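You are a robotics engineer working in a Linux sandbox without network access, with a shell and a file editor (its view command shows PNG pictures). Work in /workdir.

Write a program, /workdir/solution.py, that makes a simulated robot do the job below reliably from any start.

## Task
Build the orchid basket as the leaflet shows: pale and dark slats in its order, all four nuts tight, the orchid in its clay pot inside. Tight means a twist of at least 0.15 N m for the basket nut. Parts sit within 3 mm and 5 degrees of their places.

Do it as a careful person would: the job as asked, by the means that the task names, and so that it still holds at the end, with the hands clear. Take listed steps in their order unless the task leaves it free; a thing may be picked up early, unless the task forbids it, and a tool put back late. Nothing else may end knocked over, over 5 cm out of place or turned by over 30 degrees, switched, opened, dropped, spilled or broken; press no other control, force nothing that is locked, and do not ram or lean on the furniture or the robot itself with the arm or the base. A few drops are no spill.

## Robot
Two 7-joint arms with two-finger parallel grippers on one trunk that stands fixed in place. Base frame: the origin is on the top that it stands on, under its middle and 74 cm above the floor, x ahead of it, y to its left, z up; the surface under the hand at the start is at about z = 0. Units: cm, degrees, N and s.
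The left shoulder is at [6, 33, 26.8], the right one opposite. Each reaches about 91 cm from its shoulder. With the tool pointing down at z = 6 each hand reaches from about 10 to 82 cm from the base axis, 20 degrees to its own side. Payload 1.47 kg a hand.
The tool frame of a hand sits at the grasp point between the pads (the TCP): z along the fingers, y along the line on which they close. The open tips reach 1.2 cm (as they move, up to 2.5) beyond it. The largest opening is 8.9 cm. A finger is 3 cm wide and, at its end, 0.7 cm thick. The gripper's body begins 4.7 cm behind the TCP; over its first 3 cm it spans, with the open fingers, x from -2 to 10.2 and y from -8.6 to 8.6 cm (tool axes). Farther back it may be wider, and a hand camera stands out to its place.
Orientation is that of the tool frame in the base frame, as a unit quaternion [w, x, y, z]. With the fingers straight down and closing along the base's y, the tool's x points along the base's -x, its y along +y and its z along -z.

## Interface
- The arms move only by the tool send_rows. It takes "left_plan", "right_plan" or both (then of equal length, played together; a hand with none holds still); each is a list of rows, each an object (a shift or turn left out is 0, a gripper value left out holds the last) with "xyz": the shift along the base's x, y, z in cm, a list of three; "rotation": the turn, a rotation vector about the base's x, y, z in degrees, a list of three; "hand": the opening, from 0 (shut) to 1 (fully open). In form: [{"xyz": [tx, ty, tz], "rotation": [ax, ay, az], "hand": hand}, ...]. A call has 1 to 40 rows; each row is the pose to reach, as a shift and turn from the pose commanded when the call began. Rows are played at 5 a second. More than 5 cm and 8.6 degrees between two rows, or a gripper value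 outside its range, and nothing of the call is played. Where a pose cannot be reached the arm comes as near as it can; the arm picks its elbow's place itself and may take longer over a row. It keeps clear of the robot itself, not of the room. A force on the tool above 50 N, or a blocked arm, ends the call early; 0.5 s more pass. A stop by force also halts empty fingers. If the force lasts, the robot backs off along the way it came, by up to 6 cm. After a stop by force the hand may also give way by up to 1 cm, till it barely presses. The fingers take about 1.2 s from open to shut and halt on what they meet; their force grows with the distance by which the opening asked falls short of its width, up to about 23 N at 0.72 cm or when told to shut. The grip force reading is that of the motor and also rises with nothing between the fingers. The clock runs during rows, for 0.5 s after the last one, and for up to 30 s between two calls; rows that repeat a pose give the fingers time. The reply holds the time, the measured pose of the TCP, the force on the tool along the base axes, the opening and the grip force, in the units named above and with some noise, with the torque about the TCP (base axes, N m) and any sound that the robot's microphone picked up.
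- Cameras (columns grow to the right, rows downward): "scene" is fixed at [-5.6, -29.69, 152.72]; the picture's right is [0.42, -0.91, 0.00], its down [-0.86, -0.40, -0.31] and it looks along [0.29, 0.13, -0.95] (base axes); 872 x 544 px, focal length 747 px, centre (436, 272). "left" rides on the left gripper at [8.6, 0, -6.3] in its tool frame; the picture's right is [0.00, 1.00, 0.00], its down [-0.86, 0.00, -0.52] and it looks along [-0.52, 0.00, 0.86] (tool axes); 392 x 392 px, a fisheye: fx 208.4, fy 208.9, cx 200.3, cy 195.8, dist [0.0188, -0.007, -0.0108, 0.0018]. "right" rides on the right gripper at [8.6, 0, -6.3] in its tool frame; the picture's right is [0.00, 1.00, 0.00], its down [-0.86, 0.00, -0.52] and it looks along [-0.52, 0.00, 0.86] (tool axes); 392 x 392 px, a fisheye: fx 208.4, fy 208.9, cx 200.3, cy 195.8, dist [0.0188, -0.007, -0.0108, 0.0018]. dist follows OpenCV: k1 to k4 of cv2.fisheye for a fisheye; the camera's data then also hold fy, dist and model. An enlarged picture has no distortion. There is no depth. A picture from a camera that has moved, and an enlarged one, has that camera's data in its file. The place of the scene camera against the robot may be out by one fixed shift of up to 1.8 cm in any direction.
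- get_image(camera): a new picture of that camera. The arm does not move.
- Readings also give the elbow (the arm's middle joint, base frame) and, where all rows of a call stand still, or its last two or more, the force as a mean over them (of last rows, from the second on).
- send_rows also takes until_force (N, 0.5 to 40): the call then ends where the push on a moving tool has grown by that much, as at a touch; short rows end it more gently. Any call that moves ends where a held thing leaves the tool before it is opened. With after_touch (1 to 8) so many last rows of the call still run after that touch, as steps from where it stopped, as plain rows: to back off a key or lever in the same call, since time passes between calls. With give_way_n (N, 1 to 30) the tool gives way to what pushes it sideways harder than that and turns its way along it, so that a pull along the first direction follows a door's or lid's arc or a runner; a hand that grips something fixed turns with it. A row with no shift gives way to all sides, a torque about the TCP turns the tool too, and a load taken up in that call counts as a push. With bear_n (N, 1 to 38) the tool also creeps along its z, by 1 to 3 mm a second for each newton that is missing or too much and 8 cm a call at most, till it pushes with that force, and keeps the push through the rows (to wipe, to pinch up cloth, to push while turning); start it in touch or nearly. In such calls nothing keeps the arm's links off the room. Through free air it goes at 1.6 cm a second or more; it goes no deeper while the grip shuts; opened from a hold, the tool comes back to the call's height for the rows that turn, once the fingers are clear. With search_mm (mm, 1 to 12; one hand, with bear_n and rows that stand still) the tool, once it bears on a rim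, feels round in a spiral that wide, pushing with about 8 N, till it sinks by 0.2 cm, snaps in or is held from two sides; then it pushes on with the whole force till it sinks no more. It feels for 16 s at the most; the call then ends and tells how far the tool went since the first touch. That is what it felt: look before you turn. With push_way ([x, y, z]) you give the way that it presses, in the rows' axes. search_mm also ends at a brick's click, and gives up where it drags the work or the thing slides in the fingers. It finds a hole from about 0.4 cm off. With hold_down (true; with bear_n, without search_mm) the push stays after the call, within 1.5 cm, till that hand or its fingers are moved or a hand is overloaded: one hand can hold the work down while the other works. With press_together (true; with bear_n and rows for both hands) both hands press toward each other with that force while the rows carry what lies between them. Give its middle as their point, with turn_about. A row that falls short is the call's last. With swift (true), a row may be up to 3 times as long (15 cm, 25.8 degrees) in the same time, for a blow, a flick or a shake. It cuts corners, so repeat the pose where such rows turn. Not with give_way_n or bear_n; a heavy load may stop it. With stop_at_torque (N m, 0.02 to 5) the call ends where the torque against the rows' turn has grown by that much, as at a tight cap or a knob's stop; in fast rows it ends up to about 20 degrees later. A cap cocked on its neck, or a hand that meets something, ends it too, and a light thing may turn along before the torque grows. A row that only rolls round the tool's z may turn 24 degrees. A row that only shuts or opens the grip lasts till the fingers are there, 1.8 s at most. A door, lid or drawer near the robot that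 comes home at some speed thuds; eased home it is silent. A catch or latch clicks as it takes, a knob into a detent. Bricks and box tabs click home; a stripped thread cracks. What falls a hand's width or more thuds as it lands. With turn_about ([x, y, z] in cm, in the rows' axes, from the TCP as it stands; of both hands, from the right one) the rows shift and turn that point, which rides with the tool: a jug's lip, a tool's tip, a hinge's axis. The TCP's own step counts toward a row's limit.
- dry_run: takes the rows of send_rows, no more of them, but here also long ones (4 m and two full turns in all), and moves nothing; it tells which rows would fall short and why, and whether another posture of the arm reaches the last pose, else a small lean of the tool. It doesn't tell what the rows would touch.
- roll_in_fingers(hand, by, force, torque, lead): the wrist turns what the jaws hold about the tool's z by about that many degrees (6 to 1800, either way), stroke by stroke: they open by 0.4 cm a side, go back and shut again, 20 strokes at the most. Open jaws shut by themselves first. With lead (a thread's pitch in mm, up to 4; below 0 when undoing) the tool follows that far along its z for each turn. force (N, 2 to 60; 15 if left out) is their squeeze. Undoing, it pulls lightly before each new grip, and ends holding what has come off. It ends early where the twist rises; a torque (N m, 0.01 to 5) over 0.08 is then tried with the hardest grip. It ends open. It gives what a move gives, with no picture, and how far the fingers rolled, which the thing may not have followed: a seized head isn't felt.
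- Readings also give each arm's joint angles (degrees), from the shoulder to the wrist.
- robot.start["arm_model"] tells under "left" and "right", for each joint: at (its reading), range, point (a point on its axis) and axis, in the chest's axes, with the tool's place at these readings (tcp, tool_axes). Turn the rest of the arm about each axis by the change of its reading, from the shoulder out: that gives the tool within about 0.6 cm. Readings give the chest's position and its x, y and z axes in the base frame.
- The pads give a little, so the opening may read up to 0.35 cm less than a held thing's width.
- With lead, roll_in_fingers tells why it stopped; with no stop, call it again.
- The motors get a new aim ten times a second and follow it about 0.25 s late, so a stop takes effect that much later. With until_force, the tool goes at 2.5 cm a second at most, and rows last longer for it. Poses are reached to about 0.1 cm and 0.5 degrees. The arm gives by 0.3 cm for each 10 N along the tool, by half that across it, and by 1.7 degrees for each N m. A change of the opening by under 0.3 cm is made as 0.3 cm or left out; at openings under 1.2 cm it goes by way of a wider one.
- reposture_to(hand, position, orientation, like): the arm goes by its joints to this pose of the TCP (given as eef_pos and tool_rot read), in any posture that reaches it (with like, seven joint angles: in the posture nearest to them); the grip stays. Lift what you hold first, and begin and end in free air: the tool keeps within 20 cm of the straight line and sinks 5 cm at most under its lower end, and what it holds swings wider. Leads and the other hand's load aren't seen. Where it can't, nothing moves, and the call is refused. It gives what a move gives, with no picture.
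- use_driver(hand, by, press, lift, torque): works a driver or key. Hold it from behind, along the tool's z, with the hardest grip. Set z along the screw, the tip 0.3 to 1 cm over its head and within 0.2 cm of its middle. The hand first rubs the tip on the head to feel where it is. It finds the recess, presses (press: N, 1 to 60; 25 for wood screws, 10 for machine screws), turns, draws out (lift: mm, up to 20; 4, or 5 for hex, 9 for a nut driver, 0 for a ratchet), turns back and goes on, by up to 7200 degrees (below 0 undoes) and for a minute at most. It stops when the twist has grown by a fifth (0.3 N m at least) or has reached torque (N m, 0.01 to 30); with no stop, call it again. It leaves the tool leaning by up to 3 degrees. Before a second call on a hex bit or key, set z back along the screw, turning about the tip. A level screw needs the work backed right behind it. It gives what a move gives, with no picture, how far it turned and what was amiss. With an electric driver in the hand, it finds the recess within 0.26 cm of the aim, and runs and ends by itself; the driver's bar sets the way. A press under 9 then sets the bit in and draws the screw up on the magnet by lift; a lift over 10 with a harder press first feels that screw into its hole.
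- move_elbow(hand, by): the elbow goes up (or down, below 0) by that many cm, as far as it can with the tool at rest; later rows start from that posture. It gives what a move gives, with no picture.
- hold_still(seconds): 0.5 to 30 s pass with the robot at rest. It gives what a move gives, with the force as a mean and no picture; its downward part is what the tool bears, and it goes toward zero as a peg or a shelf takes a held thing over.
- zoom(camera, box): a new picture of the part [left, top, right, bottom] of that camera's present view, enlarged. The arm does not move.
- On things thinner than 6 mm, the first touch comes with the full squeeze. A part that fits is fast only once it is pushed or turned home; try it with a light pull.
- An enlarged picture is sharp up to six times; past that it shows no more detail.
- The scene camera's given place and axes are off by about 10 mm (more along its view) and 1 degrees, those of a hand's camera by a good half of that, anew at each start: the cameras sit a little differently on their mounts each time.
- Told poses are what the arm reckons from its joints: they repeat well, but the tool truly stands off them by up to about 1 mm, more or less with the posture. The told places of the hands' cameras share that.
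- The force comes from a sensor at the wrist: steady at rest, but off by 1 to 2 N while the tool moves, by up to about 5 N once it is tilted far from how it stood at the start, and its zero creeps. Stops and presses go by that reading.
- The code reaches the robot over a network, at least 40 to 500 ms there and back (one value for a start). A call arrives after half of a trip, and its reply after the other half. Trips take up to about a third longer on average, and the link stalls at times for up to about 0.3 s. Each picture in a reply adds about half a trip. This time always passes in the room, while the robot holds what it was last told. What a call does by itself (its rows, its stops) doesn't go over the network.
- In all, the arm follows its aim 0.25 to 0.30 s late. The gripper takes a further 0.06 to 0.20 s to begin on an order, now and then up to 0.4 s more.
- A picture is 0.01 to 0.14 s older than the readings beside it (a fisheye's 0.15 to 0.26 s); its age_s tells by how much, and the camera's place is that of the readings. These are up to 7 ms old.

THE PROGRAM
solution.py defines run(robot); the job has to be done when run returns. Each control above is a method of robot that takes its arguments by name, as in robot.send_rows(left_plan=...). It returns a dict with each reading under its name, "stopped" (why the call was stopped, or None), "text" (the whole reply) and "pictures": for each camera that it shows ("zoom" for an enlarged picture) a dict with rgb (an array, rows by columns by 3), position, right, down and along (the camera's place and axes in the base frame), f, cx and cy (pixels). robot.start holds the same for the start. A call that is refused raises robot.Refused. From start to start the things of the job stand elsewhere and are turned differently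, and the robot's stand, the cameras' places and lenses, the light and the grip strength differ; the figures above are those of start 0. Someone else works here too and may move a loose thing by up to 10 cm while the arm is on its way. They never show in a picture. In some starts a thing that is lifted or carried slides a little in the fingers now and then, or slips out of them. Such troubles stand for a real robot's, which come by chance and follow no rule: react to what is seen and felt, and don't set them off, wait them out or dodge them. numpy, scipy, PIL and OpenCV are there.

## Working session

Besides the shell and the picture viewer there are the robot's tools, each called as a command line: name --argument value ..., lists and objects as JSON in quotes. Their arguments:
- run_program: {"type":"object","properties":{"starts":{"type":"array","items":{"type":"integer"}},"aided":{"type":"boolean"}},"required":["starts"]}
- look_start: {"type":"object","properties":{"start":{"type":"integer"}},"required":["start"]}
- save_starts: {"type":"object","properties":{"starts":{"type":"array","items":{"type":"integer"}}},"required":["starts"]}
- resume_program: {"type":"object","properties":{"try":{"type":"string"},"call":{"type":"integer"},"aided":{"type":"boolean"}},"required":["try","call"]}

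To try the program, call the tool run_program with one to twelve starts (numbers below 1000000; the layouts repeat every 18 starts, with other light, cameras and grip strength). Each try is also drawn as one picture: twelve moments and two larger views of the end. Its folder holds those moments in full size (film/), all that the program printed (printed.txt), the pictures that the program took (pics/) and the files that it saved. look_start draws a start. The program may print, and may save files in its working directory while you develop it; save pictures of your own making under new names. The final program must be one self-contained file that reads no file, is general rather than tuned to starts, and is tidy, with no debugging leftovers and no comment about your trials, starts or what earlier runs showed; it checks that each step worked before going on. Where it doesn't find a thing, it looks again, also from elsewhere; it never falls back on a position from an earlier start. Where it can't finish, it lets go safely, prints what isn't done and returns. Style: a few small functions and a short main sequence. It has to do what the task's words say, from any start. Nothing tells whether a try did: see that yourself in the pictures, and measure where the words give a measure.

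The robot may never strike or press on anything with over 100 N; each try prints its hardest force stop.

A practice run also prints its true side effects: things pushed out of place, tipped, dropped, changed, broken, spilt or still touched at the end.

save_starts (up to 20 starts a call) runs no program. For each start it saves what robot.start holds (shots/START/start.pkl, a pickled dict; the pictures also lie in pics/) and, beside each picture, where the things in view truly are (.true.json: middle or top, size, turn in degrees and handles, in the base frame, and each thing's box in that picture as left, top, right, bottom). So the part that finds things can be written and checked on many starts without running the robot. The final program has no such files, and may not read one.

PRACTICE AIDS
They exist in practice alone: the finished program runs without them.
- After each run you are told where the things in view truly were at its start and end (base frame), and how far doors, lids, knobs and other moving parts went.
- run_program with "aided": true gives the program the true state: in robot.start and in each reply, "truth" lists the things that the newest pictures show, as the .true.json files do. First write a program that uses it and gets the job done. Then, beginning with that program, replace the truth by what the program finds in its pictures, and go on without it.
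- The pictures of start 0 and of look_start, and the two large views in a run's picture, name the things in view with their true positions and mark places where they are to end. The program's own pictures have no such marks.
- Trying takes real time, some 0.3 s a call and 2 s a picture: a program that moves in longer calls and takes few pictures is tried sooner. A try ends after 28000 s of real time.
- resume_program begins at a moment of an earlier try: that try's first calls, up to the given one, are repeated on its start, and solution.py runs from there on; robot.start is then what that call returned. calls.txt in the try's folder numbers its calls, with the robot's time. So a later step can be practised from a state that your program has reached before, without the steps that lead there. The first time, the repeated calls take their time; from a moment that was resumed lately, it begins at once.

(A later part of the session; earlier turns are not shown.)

```bash
cd /workdir && sed -n 1030,1545p solution.py
```

```text
class Hands:
    """Both arms, of which one works at a time."""

    def __init__(self, robot):
        readings = dict(robot.start)
        self.arms = [Arm(robot, side, readings) for side in ("left", "right")]
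        self.table = Table(self.arms)
        self.errand = None

    def use(self, arm):
        """Sends the other arm to rest."""
        for other in self.arms:
            if other is not arm and not other.is_at(self.table.rest_pose(other), 3):
                other.swing(self.table.rest_pose(other))
        return arm

    def survey(self, round_number=0):
        """Looks over the whole table; each round does so from other places."""
        shift, yaw = (0, 7, -5)[round_number % 3], (0, 25, -25)[round_number % 3]
        for arm in self.arms:
            self.use(arm)
            rows, y = [30 + shift, 49 + shift / 2], shift - 12.0
            while y + 8 < (limit := arm.outward * self.table.sides[arm.outward > 0] - 16):
                y = min(y + 21, limit)
                for x in rows:
                    pose = Pose(np.array([x, arm.outward * y, 35]), yaw)
                    if arm.strain(pose) < np.inf and arm.swing(pose):
                        self.table.take_in(arm.look())
                rows.reverse()

    def calibrate(self, arm):
        """Finds how an arm's camera sits by looking at the slats from five poses."""
        slats = np.array([thing.place for thing in self.table.things if thing.kind in LAYERS]).reshape(-1, 3)
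        obstacles, sites = self.table.obstacles(), []
        for site in grid((36, arm.shoulder[1]), 15, 33, 3, 0).reshape(-1, 3):
            azimuth = bearing(site - arm.shoulder)
            poses = [Pose(at_height(site, z), azimuth + twist)
                     for twist, z in ((-90, 17), (0, 26), (0, 16), (0, 9), (90, 17))]
            sites.append((ramp(gap(slats, site), 20, 8).sum(), poses))
        tries = 0
        self.use(arm).grip(SLAT_GRASP.opening)
        for _, poses in sorted(sites, key=lambda site: -site[0]):
            if tries < 3 and all(self.table.effort(arm, pose, "pale", obstacles) < 2.0 for pose in poses):
                views, tries = [], tries + 1
                for pose in poses:
                    above = arm.is_at(pose.at(arm.pose.place[2]), 1) or arm.swing(pose.at(TRAVEL), pose.at(9))
                    if above and arm.feel(pose, rest=2):
                        views.append(arm.look())
                mount = fit_mount(views)
                if mount is not None:
                    arm.mount = mount
                    return
        raise Failed(f"the {arm.side} camera could not be calibrated")

    def delivery(self, arm, hold, kind, goals, obstacles):
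        """The least effort with which a part in this hold gets to one of the goals, and that goal."""
        if not is_fit_to_use(hold, kind, 0.6):
            return np.inf, None
        table = self.table
        efforts = [table.effort(arm, table.basket.locate(goal).hand(hold), kind, obstacles) + goal.score for goal in goals]
        return min(efforts) + 0.4 * abs(hold.lean), goals[np.argmin(efforts)]

    def plan(self, things, goals):
        """The easiest way to take one of these things, or None; parts that lie in the basket's way go first."""
        best, around = Errand(np.inf), self.table.obstacles([self.table.basket, *things])
        nearby = {thing: self.table.obstacles([thing]) for thing in things}
        delay = {thing: 20 * (1 - self.table.urgency(thing)) for thing in things}
        kinds = sorted({thing.kind for thing in goals + things})
        ways = [(*self.delivery(arm, hold, kind, goals, around), arm, hold, kind)
                for kind in kinds for arm, hold in product(self.arms, holds_for(kind))]
        relay = min(way[0] for way in ways) + (np.inf if goals[0].kind == "orchid" else 10)
        for (effort, goal, arm, hold, kind), thing in product(ways, things):
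            cost = min(effort, relay) + 0.35 * abs(hold.place[0]) + 0.15 * abs(hold.lean) + delay[thing]
            for turned in thing.turned() if thing.kind == kind and cost < best.cost else []:
                total = cost + self.table.effort(arm, turned.hand(hold), kind, nearby[thing])
                if total < best.cost:
                    best = Errand(total, arm, turned, hold, goal if effort < relay else None)
        return best if best.arm else None

    def look_over(self, errand):
        """Looks at a part from above. Returns what is there of its sort, as it lies."""
        arm, meant = self.use(errand.arm), errand.thing
        over = Pose(at_height(meant.place, errand.grasp.travel), errand.pose.yaw)
        is_round = meant.part in ("pot", "nut")
        arm.swing(over if is_round and arm.strain(over) < np.inf else errand.pose.drawn_to(errand.grasp.travel))
        view = arm.look()
        self.table.forget(meant)
        found = self.table.take_in(view)
        seen = [thing for thing in found if thing.part == meant.part and gap(thing.place, meant.place) < 3.5]
        if is_round:
            return [as_it_lies(arm.zoom(view, thing.box(1.5 * errand.grasp.width, 0)), thing) for thing in seen]
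        return seen

    def hover(self, errand):
        arm, pose = self.use(errand.arm), errand.pose
        lifted = pose.moved(errand.grasp.lift * UP)
        arm.grip(errand.grasp.opening)
        arrived = arm.swing(pose.drawn_to(TRAVEL), pose, lifted, lifted.drawn_to(errand.grasp.travel))
        return arrived and arm.feel(pose.drawn_to(pose.place[2] + HOVER), rest=2)

    def tip_over(self, errand):
        """A slat that shows no holes stands on its edge: one finger tips it over, toward the side with more room."""
        arm, obstacles = errand.arm, self.table.obstacles([errand.thing])
        start = errand.pose.at(errand.pose.place[2] + 0.75)
        ends = [replace(start, place=start.place + 3.0 * heading(start.yaw + side) + 1.1 * UP) for side in (-90, 90)]
        end = max(ends, key=lambda end: clearance(end.at(errand.pose.place[2]), errand.grasp.opening, obstacles))
        if arm.feel(start):
            arm.feel(end, step=0.3)

    def approach(self, errand, goals):
        """Hovers over a part and measures it. Returns the errand for the part as it really lies, or None."""
        seen = self.look_over(errand)
        while seen and (planned := self.plan(seen, goals)):
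            errand, seen = planned, []
            if self.hover(errand):
                thing = errand.thing if errand.thing.kind in RIGHTING else measure(errand.arm.look(), errand.thing)
                if thing and thing.kind == errand.thing.kind:
                    return replace(errand, thing=thing)
                if thing:
                    seen = [thing]
                elif errand.thing.kind in LAYERS:
                    self.tip_over(errand)
        self.table.missed.append((errand.arm, errand.pose))
        return None

    def drag_clear(self, thing):
        """Slides a slat or a nut that no hand gets round to where there is more room, with the shut fingers on its top."""
        obstacles = self.table.obstacles([thing])
        nearest = cKDTree(obstacles[:, :2])
        shifts = 3.5 * heading(np.arange(0.0, 360, 30))
        shift = max(shifts, key=lambda by: np.sqrt(nearest.query((surface(thing) + by)[:, :2])[0]).mean())
        ways = [(arm, turned.hand(hold)) for arm, turned, hold in product(self.arms, thing.turned(12), holds_for("drag"))]
        efforts = [0.15 * abs(pose.lean) + sum(self.table.effort(arm, pose.moved(by), "drag", obstacles) for by in (0, shift))
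                   for arm, pose in ways]
        arm, pose = ways[np.argmin(efforts)]
        if min(efforts) < np.inf:
            self.use(arm).grip(0.0)
            if arm.swing(pose.drawn_to(TRAVEL), pose) and arm.feel(pose) and not arm.feel(pose.moved(-1.2 * UP), step=0.2):
                arm.move(arm.pose.moved(shift), 0.3, bear_n=5)
            arm.rise(TRAVEL)
            self.table.take_in(arm.look())

    def lift(self, errand):
        arm, start = errand.arm, errand.pose
        self.errand = errand
        self.table.forget(errand.thing)
        errand.thing = self.table.off_posts(errand.thing)
        if gap(errand.pose.place, start.place) > 0.1:
            arm.move(errand.pose.moved(2 * UP), 1.0)
        arm.move(errand.pose.moved(errand.grasp.lift * UP), 2.0)

    def pick(self, errand):
        """Lifts the part over which the hand hovers. True if it is in the hand."""
        arm, pose, grasp = errand.arm, errand.pose, errand.grasp
        landed = arm.settle(pose.drawn_to(pose.place[2] + HOVER - 1)) and arm.land(pose)
        if landed:
            arm.grip(grasp.squeeze)
            if errand.held:
                self.lift(errand)
            else:
                arm.grip(grasp.opening)
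        arm.rise(grasp.travel)
        if not errand.held:
            self.table.missed.append((arm, pose))
            unmoved = any(gap(thing.place, errand.thing.place) < 1.0 for thing in self.table.take_in(arm.look()))
            if unmoved and not landed and errand.thing.part in FLAT:
                self.drag_clear(errand.thing)
        return errand.held

    def put_down(self, errand, spot):
        """Lowers the held part until it stands at the spot or, if the arm doesn't get there, right below the hand."""
        arm, pose = errand.arm, spot.hand(errand.hold)
        if not arm.swing(pose.at(errand.grasp.travel), pose, pose.drawn_to(errand.grasp.travel)):
            pose = arm.pose.at(pose.place[2])
        for z, force in ((7.0, 4.0), (-0.3, 4.0), (-0.3, 7.0)):
            if errand.held and arm.pose.place[2] > pose.place[2] + z + 0.8:
                arm.feel(pose.at(pose.place[2] + z), force=force)
        if errand.held:
            arm.grip(errand.grasp.opening)
            self.table.things.append(spot)
        arm.rise(errand.grasp.travel)

    def free_spots(self, errand, goals):
        """Clear spots on the table from which a held part can be taken on toward a goal, the best first."""
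        arm, kind = errand.arm, errand.thing.kind
        obstacles = self.table.obstacles()
        nearest = cKDTree(obstacles[:, :2])
        places = grid((38, np.mean(self.table.sides)), 18, 44, 2, 0).reshape(-1, 3)
        spots = [Thing(kind, place, yaw) for place in places for yaw in ((0, 45, 90, 135) if kind in LAYERS else (0,))]
        room = [min(nearest.query(surface(spot)[:, :2])[0].min(), 6) for spot in spots]
        for number in np.argsort([gap(spot.place, self.table.basket.place) / 30 - free for spot, free in zip(spots, room)]):
            if room[number] > 2:
                turns = spots[number].turned(2 if kind in LAYERS else 12)
                efforts = {spot: self.table.effort(arm, spot.hand(errand.hold), kind, obstacles) for spot in turns}
                spot = min(efforts, key=efforts.get)
                onward = efforts[spot] < 4 and self.plan([spot], goals)
                if onward and (onward.goal or abs(errand.hold.lean) > STEEP):
                    yield spot

    def set_aside(self, errand, goals):
        """Sets a part down where it can be taken up again; a toppled one is righted on the way."""
        hold, kind = righted(errand.hold, errand.thing.kind)
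        errand = replace(errand, hold=hold, thing=replace(errand.thing, kind=kind))
        for spot in islice(self.free_spots(errand, goals), 4):
            if errand.arm.swing(spot.hand(hold).at(errand.grasp.travel)):
                self.put_down(errand, spot)
                return
            self.table.missed.append((errand.arm, spot.hand(hold)))
        raise Failed(f"there is no free spot to set the {errand.thing.part} part down")

    def fetch(self, goals):
        """Picks up a part for one of these places; where that is needed, it is first righted or passed on over the table."""
        part, surveys, self.table.lacking = goals[0].kind, 0, None
        for attempt in range(16):
            errand = self.plan(self.table.parts(part), goals)
            if errand is None or attempt == 8:
                surveys += 1
                if surveys > 3:
                    break
                self.table.lacking = part
                self.survey(surveys)
                stuck = self.table.parts(part)
                if stuck and part in FLAT and self.plan(stuck, goals) is None:
                    self.drag_clear(stuck[surveys % len(stuck)])
            elif (errand := self.approach(errand, goals)) and self.pick(errand):
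                if errand.goal:
                    return errand
                self.set_aside(errand, goals)
        raise Failed(f"no {part} part could be picked up")

    def locate_basket(self, arm, pose, aside=0.0):
        """Measures the basket from above its middle, with the hand turned and as high as in pose."""
        table = self.table
        for back, shift in ((4.5, 0), (4.5, 1.5), (1.5, -1.5), (4.5, 0), (7.5, 3.0)):
            frame = replace(table.basket, yaw=pose.yaw)
            arm.swing(replace(pose, place=frame.point(-back, aside + shift, pose.place[2])))
            view = arm.look()
            rough = find_rods(view, table.basket, table.capped, 11.0)
            if rough.score > 0.15:
                in_place = gap(rough.place, table.basket.place) < 2.5
                table.basket = rough
                exact = fit_rods(arm.zoom(view, rough.box(ROD_OFFSET + 2, ROD_TOP)[1::2]), rough, CORNERS, table.capped)
                if in_place and exact.score > 0.5:
                    table.basket = exact
                    return view
        raise Failed("the basket's rods are not to be seen")

    def pose_for(self, errand, foot=None, aside=0.0):
        """The hand's pose with its part at the goal; or over it, with the part's foot at some height."""
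        goal = self.table.basket.locate(errand.goal)
        return replace(goal, place=goal.point(0, aside, foot or goal.place[2])).hand(errand.hold)

    def aim(self, errand, hole, aside):
        """Hovers by the goal and measures the held part and the rod for its hole in one picture. True if both showed."""
        arm, kind = errand.arm, errand.thing.kind
        self.locate_basket(arm, self.pose_for(errand).at(TRAVEL))
        hover = self.pose_for(errand, ROD_TOP + (2.5 if kind == "nut" else 1.7), aside)
        if not (errand.held and arm.swing(hover.at(TRAVEL)) and arm.feel(hover, rest=2)):
            return False
        view = arm.look()
        hold, whole = measure_hold(view, arm.pose, errand.hold, kind)
        corner = errand.goal.point(hole, 0, 0)[:2]
        round_hole = carried(arm.pose, hold, Thing(kind, np.array([hole + 0.2, 0])).box(1.9, SLAT_HEIGHT))
        close = arm.zoom(view, np.r_[round_hole, circle(self.table.basket.point(*corner, 0), 0.9, ROD_TOP - 0.7)])
        hold, near = fit_hold(close, arm.pose, hold, kind, (0.01, 2 if kind == "nut" else 0.01))
        basket = fit_rods(close, self.table.basket, [corner], [])
        seen = min(whole, near) > 0.6
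        if seen:
            errand.hold = hold
        if basket.score > 0.5:
            self.table.basket = basket
        return seen and is_fit_to_use(hold, kind)

    def let_go(self):
        """Puts back what a hand still holds, and takes both hands away."""
        if self.errand is not None and self.errand.held:
            self.put_down(self.errand, self.errand.thing)
        self.use(None)


# ---------------------------------------------------------------- the steps of the leaflet

def assemble(hands, goals, insert, is_in_place):
    """Fetches a part and inserts it, until a look shows it in its place."""
    for _ in range(6):
        errand = hands.fetch(goals)
        for _ in range(2):
            if errand.held and is_fit_to_use(errand.hold, errand.thing.kind):
                insert(hands, errand)
                errand.arm.move(errand.arm.pose.at(errand.grasp.travel), 3.0)
        if errand.held:
            hands.table.missed.append((errand.arm, hands.pose_for(errand)))
            hands.put_down(errand, errand.thing)
        elif is_in_place(hands, errand):
            return errand
    raise Failed(f"the {goals[0].kind} part does not go into its place")


def study_floor(hands):
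    """Measures the bare floor; the first layer of slats goes along its grain."""
    for round_number in (1, 2):
        if hands.table.basket is None:
            hands.survey(round_number)
    if hands.table.basket is None:
        raise Failed("the basket's floor is not to be seen")
    basket = hands.table.basket
    arm = hands.use(min(hands.arms, key=lambda arm: abs(gap(arm.shoulder, basket.place) - 40)))
    azimuth = bearing(basket.place - arm.shoulder)
    view = hands.locate_basket(arm, Pose(at_height(basket.place, TRAVEL), azimuth + wrap(basket.yaw - azimuth, 90)))
    hands.table.basket = along_grain(view, hands.table.basket)


def lower_pot(hands, errand):
    arm = errand.arm
    hands.locate_basket(arm, hands.pose_for(errand).at(errand.grasp.travel))
    seat = hands.pose_for(errand)
    above = hands.pose_for(errand, FLOOR_TOP + 1.5)
    if errand.held and arm.swing(seat.at(errand.grasp.travel)) and arm.feel(above) and arm.settle(above):
        arm.feel(seat.at(seat.place[2] - 0.6), step=0.25)
        if arm.is_at(seat, 0.3):
            arm.grip(errand.grasp.opening)


def pot_is_seated(hands, errand):
    pots = Plan(hands.locate_basket(errand.arm, hands.pose_for(errand).at(TRAVEL))).pots(FLOOR_TOP)
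    return any(gap(pot.place, hands.table.basket.place) < 0.7 for pot in pots)


def thread_slat(hands, errand):
    arm, inward = errand.arm, np.sign(errand.goal.local(np.zeros(2))[1])
    if hands.aim(errand, ROD_OFFSET, 1.9 * inward):
        arm.move(hands.pose_for(errand, ROD_TOP + 1.7))
        if arm.settle(hands.pose_for(errand, ROD_TOP + 0.7)):
            seat = hands.pose_for(errand).place[2]
            for force in (4.0, 6.0, 8.0):
                arm.feel(arm.pose.at(max(seat - 0.5, LOWEST)), force=force)
                if arm.pose.place[2] < max(seat, LOWEST) + 0.45:
                    break
            if arm.pose.place[2] < max(seat, LOWEST) + 0.45:
                arm.grip(SLAT_WIDTH + 0.6)


def slat_is_laid(hands, errand):
    errand.arm.swing(hands.pose_for(errand).at(TRAVEL))
    view, goal = errand.arm.look(), hands.table.basket.locate(errand.goal)
    top = grid(goal.place, 4.5, 0.6, 0.3, goal.place[2] + SLAT_HEIGHT, goal.yaw)
    return view.sample(top, colour_classes(view.rgb)[goal.kind]).mean() > 0.7


def screw_nut(hands, errand):
    arm = errand.arm
    if hands.aim(errand, 0.0, 0.0) and arm.settle(hands.pose_for(errand, ROD_TOP + 0.3)):
        started = hands.pose_for(errand, ROD_TOP - 0.45).place[2]
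        arm.feel(hands.pose_for(errand, ROD_TOP - 0.9), step=0.2)
        if errand.held and arm.pose.place[2] > started:
            arm.play([{}] * 10, bear_n=8, search_mm=4)
        if errand.held and arm.pose.place[2] < started and tighten(arm):
            hands.table.capped.append(tuple(errand.goal.place[:2]))


def tighten(arm):
    """Runs a started nut down until it is tight, and lets go of it; one that binds early is taken off again."""
    total, stops = 0.0, []
    while len(stops) < 3 and total < 2 * NUT_RUN and not (stops and total > NUT_RUN):
        rolled, stop = arm.roll(360.0)
        total += rolled
        if stop:
            stops.append(stop)
    binds = bool(stops) and "torque asked" in stops[-1]
    if binds and total < NUT_RUN:
        arm.roll(-total - 360.0)
        return False
    if binds:
        arm.roll(90.0)
    arm.grip(GRASPS["nut"].opening)
    if not binds:
        raise Failed("a nut could not be turned tight")
    return True


def nut_is_tight(hands, errand):
    hands.locate_basket(errand.arm, hands.pose_for(errand).at(TRAVEL))
    return tuple(errand.goal.place[:2]) in hands.table.capped


def lower_orchid(hands, errand):
    arm, over = errand.arm, hands.pose_for(errand).at(errand.grasp.travel)
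    hands.locate_basket(arm, over, 11.0 * np.sign(Thing("", over.place, over.yaw).local(arm.shoulder)[1]))
    seat, above = hands.pose_for(errand), hands.pose_for(errand, FLOOR_TOP + POT_HEIGHT + 1.0)
    if errand.held and arm.swing(seat.at(errand.grasp.travel)) and arm.feel(above) and arm.settle(above):
        arm.feel(seat.at(seat.place[2] - 0.2))
        if arm.pose.place[2] < seat.place[2] + 2.0:
            arm.grip(errand.grasp.opening)


def orchid_stands(hands, errand):
    goal = hands.table.basket.locate(errand.goal)
    orchid = measure(errand.arm.look(), goal)
    return orchid is not None and gap(orchid.place, goal.place) < 1.0


def turn_orchid(hands, errand):
    """True if the orchid in its pot is turned as it should be; otherwise turns it by its cane."""
    arm, goal = errand.arm, hands.table.basket.locate(errand.goal)
    orchid = measure(arm.look(), goal)
    if orchid is None or abs(wrap(orchid.yaw - goal.yaw)) < 2.5:
        return orchid is not None
    pose = orchid.hand(errand.hold)
    if arm.settle(pose.drawn_to(pose.place[2] + HOVER)) and arm.land(pose):
        arm.grip(errand.grasp.squeeze)
        arm.move(replace(orchid, yaw=goal.yaw).hand(errand.hold), 0.2, rest=2)
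        arm.grip(errand.grasp.opening)
    arm.rise(errand.grasp.travel)
    return False


def look_round(hands):
    for arm in hands.arms:
        hands.table.take_in(arm.look())
    hands.survey()
    for arm in hands.arms:
        hands.calibrate(arm)
    study_floor(hands)


def seat_pot(hands):
    assemble(hands, Thing("pot", FLOOR_TOP * UP, 0.0, 0.0).turned(), lower_pot, pot_is_seated)


def lay_slats(hands):
    for layer in range(len(LAYERS)):
        for goal in slat_places(layer):
            assemble(hands, goal.turned(), thread_slat, slat_is_laid)
            hands.table.laid.append(goal)


def nearest_shoulder(hands, corner):
    place = hands.table.basket.point(*corner, 0)
    return min(((gap(place, arm.shoulder), arm.shoulder) for arm in hands.arms), key=lambda pair: pair[0])


def make_room(hands, corner):
    """Slides the basket, by a top slat, away from a shoulder that leaves no room to turn the nut on this corner."""
    table = hands.table
    room, shoulder = nearest_shoulder(hands, corner)
    away = bearing(table.basket.place - shoulder)
    shift = min(NUT_ROOM + 1.5 - room, 4.5) * heading(away)
    turn = np.clip(wrap(away - table.basket.yaw, 90), -15, 15)

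    def slid():
        return replace(table.basket, place=table.basket.place + shift, yaw=table.basket.yaw + turn)

    obstacles = table.obstacles([table.basket])
    hold, errand = Pose(SLAT_GRASP.height * UP, 0.0), Errand(np.inf)
    for arm, slat in product(hands.arms, [slat for top in table.laid[-2:] for slat in top.turned()]):
        cost = sum(table.effort(arm, basket.locate(slat).hand(hold), slat.kind, obstacles) for basket in (table.basket, slid()))
        if cost < errand.cost:
            errand = Errand(cost, arm, slat, hold, slat)
    if errand.cost == np.inf:
        raise Failed("the basket stands too near a shoulder")
    arm = hands.use(errand.arm)
    hands.locate_basket(arm, hands.pose_for(errand).at(TRAVEL))
    pose = hands.pose_for(errand)
    arm.grip(SLAT_GRASP.opening)
    if arm.swing(pose.at(TRAVEL)) and arm.feel(pose.moved(3 * UP)) and arm.settle(pose.moved(3 * UP)) and arm.land(pose):
        arm.grip(0.0)
        if errand.held and arm.feel(slid().locate(errand.goal).hand(errand.hold), rest=2, step=0.25, force=15.0):
            table.basket = slid()
        arm.grip(SLAT_GRASP.opening)
    arm.rise(TRAVEL)
    hands.locate_basket(arm, hands.pose_for(errand).at(TRAVEL))


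def fit_nut(hands, corner):
    """Prefers the turns of the hand in which its camera has room to swing with the strokes."""
    for _ in range(3):
        if nearest_shoulder(hands, corner)[0] < NUT_ROOM:
            make_room(hands, corner)
    basket, grasp = hands.table.basket, GRASPS["nut"]
    obstacles = hands.table.obstacles([basket])
    goals = Thing("nut", at_height(corner, STACK_TOP)).turned()
    for goal in goals:
        poses = [basket.locate(goal).hand(Pose(grasp.height * UP, turn)) for turn in range(-90, 91, 30)]
        goal.score = 8 * ramp(min(clearance(pose, grasp.opening, obstacles) for pose in poses), 2.0, -2.0)
    assemble(hands, goals, screw_nut, nut_is_tight)


def fit_nuts(hands):
    for corner in sorted(CORNERS, key=lambda corner: nearest_shoulder(hands, corner)[0]):
        fit_nut(hands, corner)


def plant_orchid(hands):
    """The flowers go along the top slats, to the left as in the leaflet."""
    goals = [Thing("orchid", (FLOOR_TOP + POT_BOTTOM) * UP, yaw, 5.0 * (heading(hands.table.basket.yaw + yaw)[1] < 0))
             for yaw in (0.0, 180.0)]
    errand = assemble(hands, goals, lower_orchid, orchid_stands)
    for _ in range(3):
        if turn_orchid(hands, errand):
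            return
    raise Failed("the orchid does not stay turned along the top slats")


def run(robot):
    hands = Hands(robot)
    steps = {"find the parts": look_round, "seat the pot": seat_pot, "lay the slats": lay_slats,
             "tighten the nuts": fit_nuts, "plant the orchid": plant_orchid}
    try:
        for name in list(steps):
            steps[name](hands)
            del steps[name]
        print("The basket is built.")
    except (Failed, robot.Refused, ValueError) as trouble:
        print(f"Stopped: {trouble}. Not done: {', '.join(steps)}.")
    hands.let_go()
```

```bash
cd /workdir && cat t47.py; echo ------; cat exp13.py; echo ------; cat exp14.py; echo -----; cat mk.sh; echo ----; cat dev.py; echo ----; cat ed.py; echo; ls
```

```text
import json,cv2,pickle,numpy as np
from ld import *
g=lib(); globals().update(g)
def pic(run,name):
    J=json.load(open(f'runs/{run}/pics/{name}.json')); J={k:(np.array(v) if isinstance(v,list) else v) for k,v in J.items()}
    J['rgb']=cv2.imread(f'runs/{run}/pics/{name}.png')[...,::-1]; return View(J,np.zeros(6))
class R:
    def __init__(s,i): s.start=pickle.load(open(f'shots/{i}/start.pkl','rb'))
def state(i,basket,yaw):
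    h=Hands(R(i)); T=h.table; T.basket=Thing('basket',np.array([*basket,0.]),yaw); T.laid=[s for l in range(7) for s in slat_places(l)]; T.sides=[-75,47]; h.arms[0].wall=46
    return h
if __name__=='__main__':
    h=state(1,(27.3,-17.5),6.); T=h.table; T.capped=[(-6.,-6.),(-6.,6.),(6.,-6.)]
    goals=Thing('nut',at_height((6,6),STACK_TOP),0,0.).turned()
    for a,b in(('705_right','706_zoom'),('708_right','709_zoom'),('711_right','712_zoom')):
        n=[t for t in T.take_in(pic('030_start91',a)) if t.part=='nut']; t=as_it_lies(pic('030_start91',b),n[0]); print(t,T.basket.local(t.place),h.plan([t],goals))
    ob=T.obstacles([t])
    for lean in(-35,-25,-15,0,15,25,35):
        for yaw in(0,90,180,270):
            tilt=np.sin(np.radians(lean)); hold=Pose(np.array([.5,0,2.65+1.2*abs(tilt)])-2*tilt*heading(yaw),yaw,lean)
            p=t.hand(hold); print(lean,yaw,'clear %.1f'%clearance(p,3.8,ob),[round(T.effort(a,p,t.kind,ob),1) for a in h.arms],end=' | ')
        print()
------
MOUNTS={(-5.64, -2.82, 112.46): (26, [[-0.087, -0.258, 0.026, -0.539, 0.112, 0.209], [0.04, 0.293, 0.228, 0.375, -0.206, -0.117]]), (12.01, -86.28, 90.39): (36, [[-0.143, -0.196, -0.485, -0.512, -0.074, -0.036], [0.612, -0.653, -0.503, 0.298, 0.325, 0.176]]), (-7.73, -96.77, 74.93): (37, [[-0.349, -0.507, 0.741, -0.054, 0.199, 0.18], [-0.285, 0.36, 0.189, -0.498, -0.485, -0.123]]), (1.4, -106.38, 37.5): (40, [[-0.273, 0.521, 0.655, 0.438, 0.595, 0.397], [0.195, -0.022, 0.665, 0.007, 0.347, 0.163]]), (-57.4, -154.53, 63.45): (42, [[-0.32, 0.825, 0.155, -0.133, 0.08, 0.143], [0.051, -0.214, 0.101, 0.103, -0.317, -0.072]]), (-14.41, 25.52, 151.93): (43, [[0.804, 0.642, 0.103, -0.07, 0.265, 0.107], [0.21, -0.125, -0.068, 0.697, -0.213, -0.304]]), (11.08, 4.74, 114.02): (46, [[0.289, -0.155, -0.847, -0.062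, 0.182, 0.033], [-0.273, -0.294, 1.113, -0.292, -0.082, 0.025]]), (-9.41, -0.49, 111.73): (48, [[-0.089, 0.467, 0.068, 0.332, -0.035, 0.059], [0.368, 0.017, 1.104, 0.128, -0.202, -0.09]]), (8.72, -31.77, 118.04): (49, [[-0.173, 0.336, 0.011, -0.014, -0.235, -0.161], [0.502, -0.027, 0.739, 0.272, 0.832, 0.238]]), (-7.76, -99.59, 39.05): (50, [[0.272, 0.751, 0.434, 0.336, -0.122, -0.059], [-0.184, 0.078, -0.573, 0.471, 0.106, 0.038]]), (-2.68, -6.13, 117.52): (52, [[-0.689, 0.225, -0.624, 0.021, -0.686, -0.2], [0.235, -0.563, -0.158, -0.241, -0.225, -0.3]]), (-29.65, 34.91, 146.15): (53, [[0.122, -0.567, -0.214, -0.543, -0.197, -0.121], [-0.671, 0.075, -0.073, -0.378, 0.789, 0.473]])}
def quick(robot):
    h=Hands(robot); DEV['hands']=h; f=np.array(robot.start['pictures']['scene']['position'])
    k=min(MOUNTS,key=lambda k:abs(k-f).max()); assert abs(k-f).max()<.02; DEV['start']=MOUNTS[k][0]
    for a,m in zip(h.arms,MOUNTS[k][1]): a.mount=np.array(m)
    h.survey(); report(h); study_floor(h); return h
def topple(h,e,tw,z,lean=72.):
    T=h.table; a=e.arm; ob=T.obstacles(); K=cKDTree(ob[:,:2]); best=None
    for P in grid((42,np.mean(T.sides)),12,44,2,0).reshape(-1,3):
        p=Pose(at_height(P,z),bearing(P-a.shoulder)+tw,lean); room=min(K.query(P[:2])[0],11)
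        if room>5:
            c=T.effort(a,p,e.thing.part,ob)*2-room
            if c<np.inf and(best is None or c<best[0]): best=(c,p)
    if best is None: note('no topple spot',tw); return topple(h,e,tw*.5,z,lean) if abs(tw)>5 else None
    p=best[1]; ok=a.swing(p.at(e.grasp.travel)); show(a,'topple'); 
    if ok: ok=a.feel(p,step=1)
    show(a,'low %s'%ok); a.grip(e.grasp.opening); a.rise(25); a.swing(Pose(at_height(p.place,25),p.yaw-tw)); f=T.take_in(a.look())
    note('toppled',[t for t in f if t.part==e.thing.part and gap(t.place,p.place)<10]); return p
def main(robot):
    h=quick(robot); T=h.table; s=DEV['start']; tw=(0,50,-50,80,-80)[s%5]
    ng=Thing('nut',at_height(CORNERS[0],STACK_TOP),0,0.).turned()+Thing('nut',at_height(CORNERS[3],STACK_TOP),0,0.).turned()
    def pot():
        e=h.fetch(Thing("pot", FLOOR_TOP * UP, 0.0, 0.0).turned()); topple(h,e,tw,4.5); seat_pot(h); print('pot ok',DEV['t'])
    def nut():
        e=h.fetch(ng); others=[t.place for t in T.parts('nut')]; old=T.parts
        T.parts=lambda k:[t for t in old(k) if k!='nut' or all(gap(t.place,o)>2 for o in others)]
        topple(h,e,-tw,2.8)
        e=h.approach(h.plan(T.parts('nut'),ng),ng); note('first',e and e.thing)
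        if e and e.thing.kind=='nut on its side':
            t=replace(e.thing,yaw=e.thing.yaw+180); T.forget(t); T.things.append(t); e2=h.plan([t],ng)
            if e2 and s%2==0:
                h.examine(e2)
                if h.pick(e2): topple(h,e2,0,2.8,60.)
        e=h.fetch(ng); print('nut ok',DEV['t']); h.put_down(e,e.thing)
    def slats():
        for z,kind in((8,'pale'),(14,'dark'),(20,'pale'),(24,'dark')):
            e=h.fetch(slat_places(0 if kind=='pale' else 2)[0].turned()); a=e.arm; P=e.thing.place
            a.move(a.pose.at(z),3.0); a.play([{'hand':2.3/8.9}]); a.call('hold_still',seconds=1.); a.grip(3.3); a.rise(25); v=a.look(); a.zoom(v,Thing('',P).box(11,1))
            f=[t for t in T.take_in(v) if t.kind==kind]; t=min(f,key=lambda t:gap(t.place,P)) if f else None
            note('dropped',kind,z,t and(t.place-P,wrap(t.yaw-e.thing.yaw,180),t.score,measure(v,t) is not None)); T.missed+=[(b,Pose(P,0.)) for b in h.arms]*5
    for f in(pot,nut,slats):
        try: f()
        except (Failed,robot.Refused,AttributeError) as e: note('Not done',f.__name__,e); h.let_go()
    h.let_go(); dump(h)
------
MOUNTS={(-5.64, -2.82, 112.46): (26, [[-0.087, -0.258, 0.026, -0.539, 0.112, 0.209], [0.04, 0.293, 0.228, 0.375, -0.206, -0.117]]), (12.01, -86.28, 90.39): (36, [[-0.143, -0.196, -0.485, -0.512, -0.074, -0.036], [0.612, -0.653, -0.503, 0.298, 0.325, 0.176]]), (-7.73, -96.77, 74.93): (37, [[-0.349, -0.507, 0.741, -0.054, 0.199, 0.18], [-0.285, 0.36, 0.189, -0.498, -0.485, -0.123]]), (1.4, -106.38, 37.5): (40, [[-0.273, 0.521, 0.655, 0.438, 0.595, 0.397], [0.195, -0.022, 0.665, 0.007, 0.347, 0.163]]), (-57.4, -154.53, 63.45): (42, [[-0.32, 0.825, 0.155, -0.133, 0.08, 0.143], [0.051, -0.214, 0.101, 0.103, -0.317, -0.072]]), (-14.41, 25.52, 151.93): (43, [[0.804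, 0.642, 0.103, -0.07, 0.265, 0.107], [0.21, -0.125, -0.068, 0.697, -0.213, -0.304]]), (11.08, 4.74, 114.02): (46, [[0.289, -0.155, -0.847, -0.062, 0.182, 0.033], [-0.273, -0.294, 1.113, -0.292, -0.082, 0.025]]), (-9.41, -0.49, 111.73): (48, [[-0.089, 0.467, 0.068, 0.332, -0.035, 0.059], [0.368, 0.017, 1.104, 0.128, -0.202, -0.09]]), (8.72, -31.77, 118.04): (49, [[-0.173, 0.336, 0.011, -0.014, -0.235, -0.161], [0.502, -0.027, 0.739, 0.272, 0.832, 0.238]]), (-7.76, -99.59, 39.05): (50, [[0.272, 0.751, 0.434, 0.336, -0.122, -0.059], [-0.184, 0.078, -0.573, 0.471, 0.106, 0.038]]), (-2.68, -6.13, 117.52): (52, [[-0.689, 0.225, -0.624, 0.021, -0.686, -0.2], [0.235, -0.563, -0.158, -0.241, -0.225, -0.3]]), (-29.65, 34.91, 146.15): (53, [[0.122, -0.567, -0.214, -0.543, -0.197, -0.121], [-0.671, 0.075, -0.073, -0.378, 0.789, 0.473]])}
def quick(robot):
    h=Hands(robot); DEV['hands']=h; f=np.array(robot.start['pictures']['scene']['position'])
    k=min(MOUNTS,key=lambda k:abs(k-f).max()); assert abs(k-f).max()<.02; DEV['start']=MOUNTS[k][0]
    for a,m in zip(h.arms,MOUNTS[k][1]): a.mount=np.array(m)
    h.survey(); report(h); study_floor(h); return h
def topple(h,e,tw,z,lean=72.):
    T=h.table; a=e.arm; ob=T.obstacles(); K=cKDTree(ob[:,:2]); best=None
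    for P in grid((42,np.mean(T.sides)),12,44,2,0).reshape(-1,3):
        p=Pose(at_height(P,z),bearing(P-a.shoulder)+tw,lean); room=min(K.query(P[:2])[0],11)
        if room>5:
            c=T.effort(a,p,e.thing.part,ob)*2-room
            if c<np.inf and(best is None or c<best[0]): best=(c,p)
    if best is None: note('no topple spot',tw); return topple(h,e,tw*.5,z,lean) if abs(tw)>5 else None
    p=best[1]; ok=a.swing(p.at(e.grasp.travel)); show(a,'topple'); 
    if ok: ok=a.feel(p,step=1)
    show(a,'low %s'%ok); a.grip(e.grasp.opening); a.rise(25); a.swing(Pose(at_height(p.place,25),p.yaw-tw)); f=T.take_in(a.look())
    note('toppled',[t for t in f if t.part==e.thing.part and gap(t.place,p.place)<10]); return p
def main(robot):
    h=quick(robot); T=h.table; s=DEV['start']; tw=(90,120,-120,80,-80)[s%5]; old=T.parts
    ng=Thing('nut',at_height(CORNERS[0],STACK_TOP),0,0.).turned()+Thing('nut',at_height(CORNERS[3],STACK_TOP),0,0.).turned()
    def only(kind):
        others=list(old(kind)); T.parts=lambda k:[t for t in old(k) if k!=kind or not any(o.is_same(t) for o in others)]
    def pot():
        e=h.fetch(Thing("pot", FLOOR_TOP * UP, 0.0, 0.0).turned())
        if topple(h,e,tw*.6,4.5) is None: raise Failed('no spot')
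        seat_pot(h); print('pot ok',DEV['t'])
    def nut():
        e=h.fetch(ng); only('nut')
        if topple(h,e,-tw,2.8) is None: raise Failed('no spot')
        if s%2==0:
            t=h.look_over(h.plan(T.parts('nut'),ng))[0]; note('first',t); e2=h.plan([replace(t,yaw=t.yaw+180)],ng)
            if e2 and t.kind!='nut' and h.hover(e2) and h.pick(e2): topple(h,e2,tw,2.8,62.)
        e=h.fetch(ng); print('nut ok',DEV['t']); h.put_down(e,e.thing)
    def slats():
        kind=('pale','dark')[s%2]; goals=slat_places(0 if kind=='pale' else 2)[0].turned()
        for k in range(6):
            e=h.fetch(goals); a=e.arm; P=e.thing.place
            if k==0: only(kind)
            a.move(a.pose.at(14),3.0); a.play([{'hand':2.3/8.9}]); a.call('hold_still',seconds=.5); a.grip(3.3); a.rise(25); T.take_in(a.look())
            t=true(kind,P); note('dropped',t.place-P)
        e=h.fetch(goals); print('slats ok',DEV['t'])
    for f in((nut,pot) if s in(26,36,48) else (nut,slats)):
        try: f()
        except (Failed,robot.Refused,AttributeError,IndexError) as e: note('Not done',f.__name__,e); h.let_go()
    h.let_go(); dump(h)
-----
#!/bin/bash
cat src/[a-z]_*.py dev.py $1 > solution.py; python3 -m py_compile solution.py
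----

# ---- dev harness
import pickle, time
np.set_printoptions(precision=2, suppress=True, linewidth=170)
LOG=[]; TM={}; EL=[]; DEV={}; CALLS=[]
TXT=open('notes.txt','w')
def note(*a):
    a=['%4d #%d'%(DEV.get('t',0),DEV['spy'].n),*[('%.2f'%x if isinstance(x,(float,np.floating)) else x) for x in a]]
    print(*a,file=TXT,flush=True)
    if str(a[1]).startswith(('Not','ALL')): print(*a)
class Spy:
    def __init__(s,robot): s.robot=robot; s.start=robot.start; s.Refused=robot.Refused; s.n=0; s.last=dict(robot.start); DEV['spy']=s
    def __getattr__(s,name):
        def f(**kw):
            import inspect; t0=DEV.get('t',0)
            r=getattr(s.robot,name)(**kw); s.n+=1; s.last.update(r); DEV['t']=s.last['t']; EL.append((s.n,*s.last['left_elbow'],*s.last['left_eef_pos'],*s.last['left_joint angles']))
            TM[name]=TM.get(name,0)+DEV['t']-t0
            CALLS.append(dict(n=s.n,name=name,kw={k:(v if not k.endswith('_plan') else (len(v),v[-1])) for k,v in kw.items()},r={k:v for k,v in r.items() if k not in('pictures','truth','text')}))
            for k,p in r['pictures'].items():
                fr=inspect.stack(0); side=kw['camera']
                if side=='scene': continue
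                arm=fr[1].frame.f_locals.get('self'); fr=fr[1:]
                q={a:b for a,b in p.items() if a!='rgb'}
                LOG.append(dict(q,file='%03d_%s.png'%(s.n,k),n=s.n,tag='/'.join(x.function for x in fr[2:4]),side=side,mount=getattr(arm,'mount',None),pos=s.last[side+'_eef_pos'],quat=s.last[side+'_tool_rot'],width=s.last[side+'_grip_width'],truth=r.get('truth'),dev=dict(DEV.get('info',{}))))
            for line in r['text'].split('\n'):
                if any(w in line for w in ('thud','crack','click','sound','heard','microph')): note('SOUND',line[:150])
            if r['stopped'] and 'as much as was asked' not in r['stopped']: note('STOP',s.n,name,r['stopped'],s.last['left_eef_pos'],s.last['right_eef_pos'])
            if name=='roll_in_fingers' and 'fingers rolled' not in r: note('KEYS',list(r)); r['fingers rolled']=float(r['text'].split('fingers rolled:')[1].split()[0])
            return r
        return f
def save():
    try: scene_zoom(DEV['spy'],DEV['hands'].table.basket.place+UP*10,13)
    except Exception as e: print('no zoom',e)
    pickle.dump(LOG,open('log.pkl','wb')); pickle.dump(EL,open('el.pkl','wb')); pickle.dump(CALLS,open('calls.pkl','wb')); TXT.close()
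    h=DEV.get('hands'); print('max elbow y',max(e[2] for e in EL),'side',h and h.table.sides[1],'cpu',round(time.process_time()),{k:round(v) for k,v in TM.items()})
def show(a,tag=''):
    p=a.pose; note(tag,'#%d'%DEV['spy'].n,a.side,p.place,'yaw %.1f lean %.1f tw %.0f'%(p.yaw,p.lean,a.twist(p)),'el',a.read('elbow'),'F',a.read('force'),'w',a.width)
def true(name,near):
    T=[t for t in DEV['spy'].last['truth']+DEV['spy'].start['truth'] if name in t['name']]
    t=min(T,key=lambda t:gap(t['centre'],near)); return Thing(name,np.array(t['centre']),t['yaw'])
def scene_zoom(robot,P,half):
    v=View(robot.start['pictures']['scene'],np.zeros(6)) if 'scene' in robot.start['pictures'] else View(robot.get_image(camera='scene')['pictures']['scene'],np.zeros(6))
    q=v.pixel(np.array(P,float)); h=half*v.focal[0]/((np.array(P)-v.eye)@v.axes[:,2])
    return robot.zoom(camera='scene',box=np.clip([q[0]-h*1.6,q[1]-h,q[0]+h*1.6,q[1]+h],0,[872,544,872,544]).tolist())
def nearest_yaw(a,c,y,period=180): az=bearing(c-a.shoulder); return az+wrap(y-az,period)
_run=globals().get('run')
def run(robot):
    robot=Spy(robot)
    try: (globals().get('main') or _run)(robot)
    finally: save()
def report(h):
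    T=h.table; note('survey',{k:len(T.parts(k)) for k in ('pale','dark','nut','pot','orchid')},'sides',np.array(T.sides),'leaflet',np.min(T.leaflet,0)[:2] if T.leaflet else None,np.max(T.leaflet,0)[:2] if T.leaflet else None,'basket',T.basket and (T.basket.place[:2],float(T.basket.yaw)),[(t.kind,t.place[:2],float(t.yaw)) for t in T.things if t.kind in('pot','orchid','nut')])
def dump(h):
    T=h.table; f=lambda t:(t.kind,t.place.tolist(),float(t.yaw),float(t.score))
    S=dict(things=[f(t) for t in T.things],basket=f(T.basket),leaflet=[list(map(float,e)) for e in T.leaflet],sides=list(map(float,T.sides)),laid=len(T.laid),capped=[tuple(map(float,c)) for c in T.capped],mounts=[a.mount.tolist() for a in h.arms])
    open('state.txt','w').write(repr(S))
----
def sub(f,a,b):
    import glob
    f=glob.glob('/workdir/src/%s_*.py'%f)[0] if len(f)==1 else f
    s=open(f).read(); assert s.count(a)==1,(f,a,s.count(a)); open(f,'w').write(s.replace(a,b))

__pycache__
cal0.py
cam0.py
chk.py
col.py
dev.py
e1.py
e2.py
e3.py
e4.py
ed.py
ev.py
exp1.py
exp10.py
exp11.py
exp12.py
exp13.py
exp13b.py
exp14.py
exp14b.py
exp15.py
exp16.py
exp17.py
exp18.py
exp2.py
exp3.py
exp4.py
exp5.py
exp6.py
exp7.py
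exp8.py
exp9.py
fin.py
final.py
final_v1.py
ld.py
lib0.py
lib1.py
mk.sh
mont.py
mounts.py
o1.txt
o2.txt
pics
quick.py
replay.py
runs
setup5.py
setup84.py
shots
solution.py
src
src_old1
src_old2
src_old3
src_old4
src_old5
src_old6
src_old7
start0
sv.py
t1.py
t10.py
t11.py
t12.py
t13.py
t14.py
t15.py
t16.py
t17.py
t18.py
t19.py
t2.py
t20.py
t21.py
t22.py
t23.py
t24.py
t25.py
t26.py
t27.py
t28.py
t29.py
t3.py
t30.py
t31.py
t32.py
t33.py
t34.py
t35.py
t36.py
t37.py
t38.py
t39.py
t4.py
t40.py
t41.py
t42.py
t43.py
t44.py
t45.py
t46.py
t47.py
t5.py
t6.py
t7.py
t8.py
t9.py
tile.py
tr.py
v
v.png
x.py
```

```bash
cd /workdir && cat setup84.py; echo -----; cat fin.py; echo -----; sed -n '/def approach/,/def put_down/p' src/g_job.py; sed -n '/def fetch/,/def locate_basket/p' src/g_job.py; ls runs/030_start91; tail -5 runs/030_start91/calls.txt | cut -c1-400
```

```text
S={'mounts': [[0.02525922118175748, 0.22709300533739524, -0.6728727934318173, -0.09791797851695051, -0.3044715242975736, -0.12985365481802635], [0.37273186436103567, 0.30431940039261485, 2.0396931511967176, -0.14531188477425905, -0.014220208938488318, -0.0553027008904996]], 'sides': [-65.24805676833026, 58.81903578202511]}
def setup(robot):
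    DEV['t']=robot.start['t']; robot.start['pictures']={}
    h=Hands(robot); DEV['hands']=h; T=h.table
    for a,m in zip(h.arms,S['mounts']): a.mount=np.array(m)
    T.basket=Thing('basket',np.array([28.04,-10.77,0]),87.4); T.sides=S['sides']; h.arms[0].wall=T.sides[1]-1
    T.laid=[s for l in range(7) for s in slat_places(l)]; T.capped=list(CORNERS)
    T.things=[Thing('orchid',np.array([49.3,26.32,.5]),106.)]
    return h
def tz(a): return a.read('wrist_torque')[2]
def probe(a,step,limit,most):
    a.call('hold_still',seconds=0.6); t0=tz(a); y0=a.pose.yaw; out=[]
    for k in range(most):
        a.play([{'rotation':[0,0,step]}]*3); out.append('%.1f:%.2f'%(wrap(a.pose.yaw-y0),tz(a)-t0))
        if abs(tz(a)-t0)>limit: break
    note('PROBE',step,'t0',t0,' '.join(out),'F',a.read('force'),'w',a.width)
def onto(h,corner,yaw):
    a=h.use(h.arms[1]); T=h.table
    h.locate_basket(a,Pose(at_height(T.basket.place,TRAVEL),27.))
    p=Pose(T.basket.point(*corner,STACK_TOP+2.9),yaw); a.grip(3.8)
    ok=a.swing(p.at(TRAVEL)) and a.feel(p.moved(3*UP)) and a.settle(p.moved(3*UP)) and a.land(p)
    note('onto',corner,ok,a.pose); return a
-----
import glob,re,ast,sys,builtins
parts=[]
for f in sorted(glob.glob('/workdir/src/[a-z]_*.py')):
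    L=[l for l in open(f).read().split('\n') if not re.match(r"\s*(note\(|DEV\[|report\(hands\)|dump\(hands\))",l)]
    parts.append('\n'.join(L).strip('\n'))
s='\n\n\n'.join(parts)+'\n'
s=re.sub(r'\n{4,}','\n\n\n',s)
T=ast.parse(s); assert 'note(' not in s and 'DEV' not in s
open('/workdir/solution.py','w').write(s); open('/workdir/final.py','w').write(s)
# crude lint: unused locals/globals, undefined names
G={n.name for n in T.body if isinstance(n,(ast.FunctionDef,ast.ClassDef))}|{x.id for n in T.body if isinstance(n,ast.Assign) for x in ast.walk(n) if isinstance(x,ast.Name) and isinstance(x.ctx,ast.Store)}|{(a.asname or a.name) for n in T.body if isinstance(n,(ast.Import,ast.ImportFrom)) for a in n.names}
loads={x.id for x in ast.walk(T) if isinstance(x,ast.Name) and isinstance(x.ctx,ast.Load)}; attrs={x.attr for x in ast.walk(T) if isinstance(x,ast.Attribute)}
print('unused globals',G-loads-{'run'})
tops=[n for n in T.body if isinstance(n,ast.FunctionDef)]+[m for n in T.body if isinstance(n,ast.ClassDef) for m in n.body if isinstance(m,ast.FunctionDef)]
for f in tops:
    st={x.id for x in ast.walk(f) if isinstance(x,ast.Name) and isinstance(x.ctx,ast.Store)}|{x.arg for x in ast.walk(f) if isinstance(x,ast.arg)}|{x.name for x in ast.walk(f) if isinstance(x,(ast.FunctionDef,ast.ExceptHandler)) and x is not f and x.name}
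    ld={x.id for x in ast.walk(f) if isinstance(x,ast.Name) and isinstance(x.ctx,ast.Load)}
    if st-ld-{'_','self'}: print(f.name,'unused',st-ld-{'_','self'})
    if ld-st-G-set(dir(builtins)): print(f.name,'UNDEFINED',ld-st-G-set(dir(builtins)))
    if st&G: print(f.name,'shadows',st&G)
    if f.name not in loads|attrs|{'run','__init__'}: print('unused function',f.name)
print(len(s.split('\n')),'lines; long:',[(i+1,len(l)) for i,l in enumerate(s.split('\n')) if len(l)>128])
-----
    def approach(self, errand, goals):
        """Hovers over a part and measures it. Returns the errand for the part as it really lies, or None."""
        seen = self.look_over(errand)
        while seen and (planned := self.plan(seen, goals)):
            errand, seen = planned, []
            if self.hover(errand):
                thing = errand.thing if errand.thing.kind in RIGHTING else measure(errand.arm.look(), errand.thing)
                if thing and thing.kind == errand.thing.kind:
                    return replace(errand, thing=thing)
                note("   measured", thing)
                if thing:
                    seen = [thing]
                elif errand.thing.kind in LAYERS:
                    self.tip_over(errand)
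        note("   no plan" if seen else "   not taken", errand.thing)
        self.table.missed.append((errand.arm, errand.pose))
        return None

    def drag_clear(self, thing):
        """Slides a slat or a nut that no hand gets round to where there is more room, with the shut fingers on its top."""
        obstacles = self.table.obstacles([thing])
        nearest = cKDTree(obstacles[:, :2])
        shifts = 3.5 * heading(np.arange(0.0, 360, 30))
        shift = max(shifts, key=lambda by: np.sqrt(nearest.query((surface(thing) + by)[:, :2])[0]).mean())
        ways = [(arm, turned.hand(hold)) for arm, turned, hold in product(self.arms, thing.turned(12), holds_for("drag"))]
        efforts = [0.15 * abs(pose.lean) + sum(self.table.effort(arm, pose.moved(by), "drag", obstacles) for by in (0, shift))
                   for arm, pose in ways]
        arm, pose = ways[np.argmin(efforts)]
        note("   drag", thing, shift, arm.side, pose, min(efforts))
        if min(efforts) < np.inf:
            self.use(arm).grip(0.0)
            if arm.swing(pose.drawn_to(TRAVEL), pose) and arm.feel(pose) and not arm.feel(pose.moved(-1.2 * UP), step=0.2):
                arm.move(arm.pose.moved(shift), 0.3, bear_n=5)
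            arm.rise(TRAVEL)
            self.table.take_in(arm.look())

    def lift(self, errand):
        arm, start = errand.arm, errand.pose
        self.errand = errand
        self.table.forget(errand.thing)
        errand.thing = self.table.off_posts(errand.thing)
        if gap(errand.pose.place, start.place) > 0.1:
            arm.move(errand.pose.moved(2 * UP), 1.0)
        arm.move(errand.pose.moved(errand.grasp.lift * UP), 2.0)

    def pick(self, errand):
        """Lifts the part over which the hand hovers. True if it is in the hand."""
        arm, pose, grasp = errand.arm, errand.pose, errand.grasp
        landed = arm.settle(pose.drawn_to(pose.place[2] + HOVER - 1)) and arm.land(pose)
        if landed:
            arm.grip(grasp.squeeze)
            if errand.held:
                self.lift(errand)
            else:
                note("   not gripped", arm.width)
                arm.grip(grasp.opening)
        arm.rise(grasp.travel)
        note("   pick", errand.thing.kind, arm.side, pose.place, "yaw", wrap(pose.yaw), "tw", arm.twist(pose), "hold", errand.hold.place[0], errand.hold.lean, "cost", errand.cost, "w", arm.width, errand.goal is not None, "" if errand.held else "LOST")
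        if not errand.held:
            self.table.missed.append((arm, pose))
            unmoved = any(gap(thing.place, errand.thing.place) < 1.0 for thing in self.table.take_in(arm.look()))
            if unmoved and not landed and errand.thing.part in FLAT:
                self.drag_clear(errand.thing)
        return errand.held

    def put_down(self, errand, spot):
    def fetch(self, goals):
        """Picks up a part for one of these places; where that is needed, it is first righted or passed on over the table."""
        part, surveys, self.table.lacking = goals[0].kind, 0, None
        for attempt in range(16):
            errand = self.plan(self.table.parts(part), goals)
            if errand is None or attempt == 8:
                surveys += 1
                if surveys > 3:
                    break
                note("   survey", self.table.parts(part))
                self.table.lacking = part
                self.survey(surveys)
                stuck = self.table.parts(part)
                if stuck and part in FLAT and self.plan(stuck, goals) is None:
                    self.drag_clear(stuck[surveys % len(stuck)])
            elif (errand := self.approach(errand, goals)) and self.pick(errand):
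                if errand.goal:
                    return errand
                self.set_aside(errand, goals)
        raise Failed(f"no {part} part could be picked up")

    def locate_basket(self, arm, pose, aside=0.0):
calls.txt
film
film.png
pics
printed.txt
solution.py
712 1953.8 s reposture_to
713 1954.0 s get_image
714 1956.2 s zoom
715 1958.4 s reposture_to
716 1960.7 s reposture_to
```

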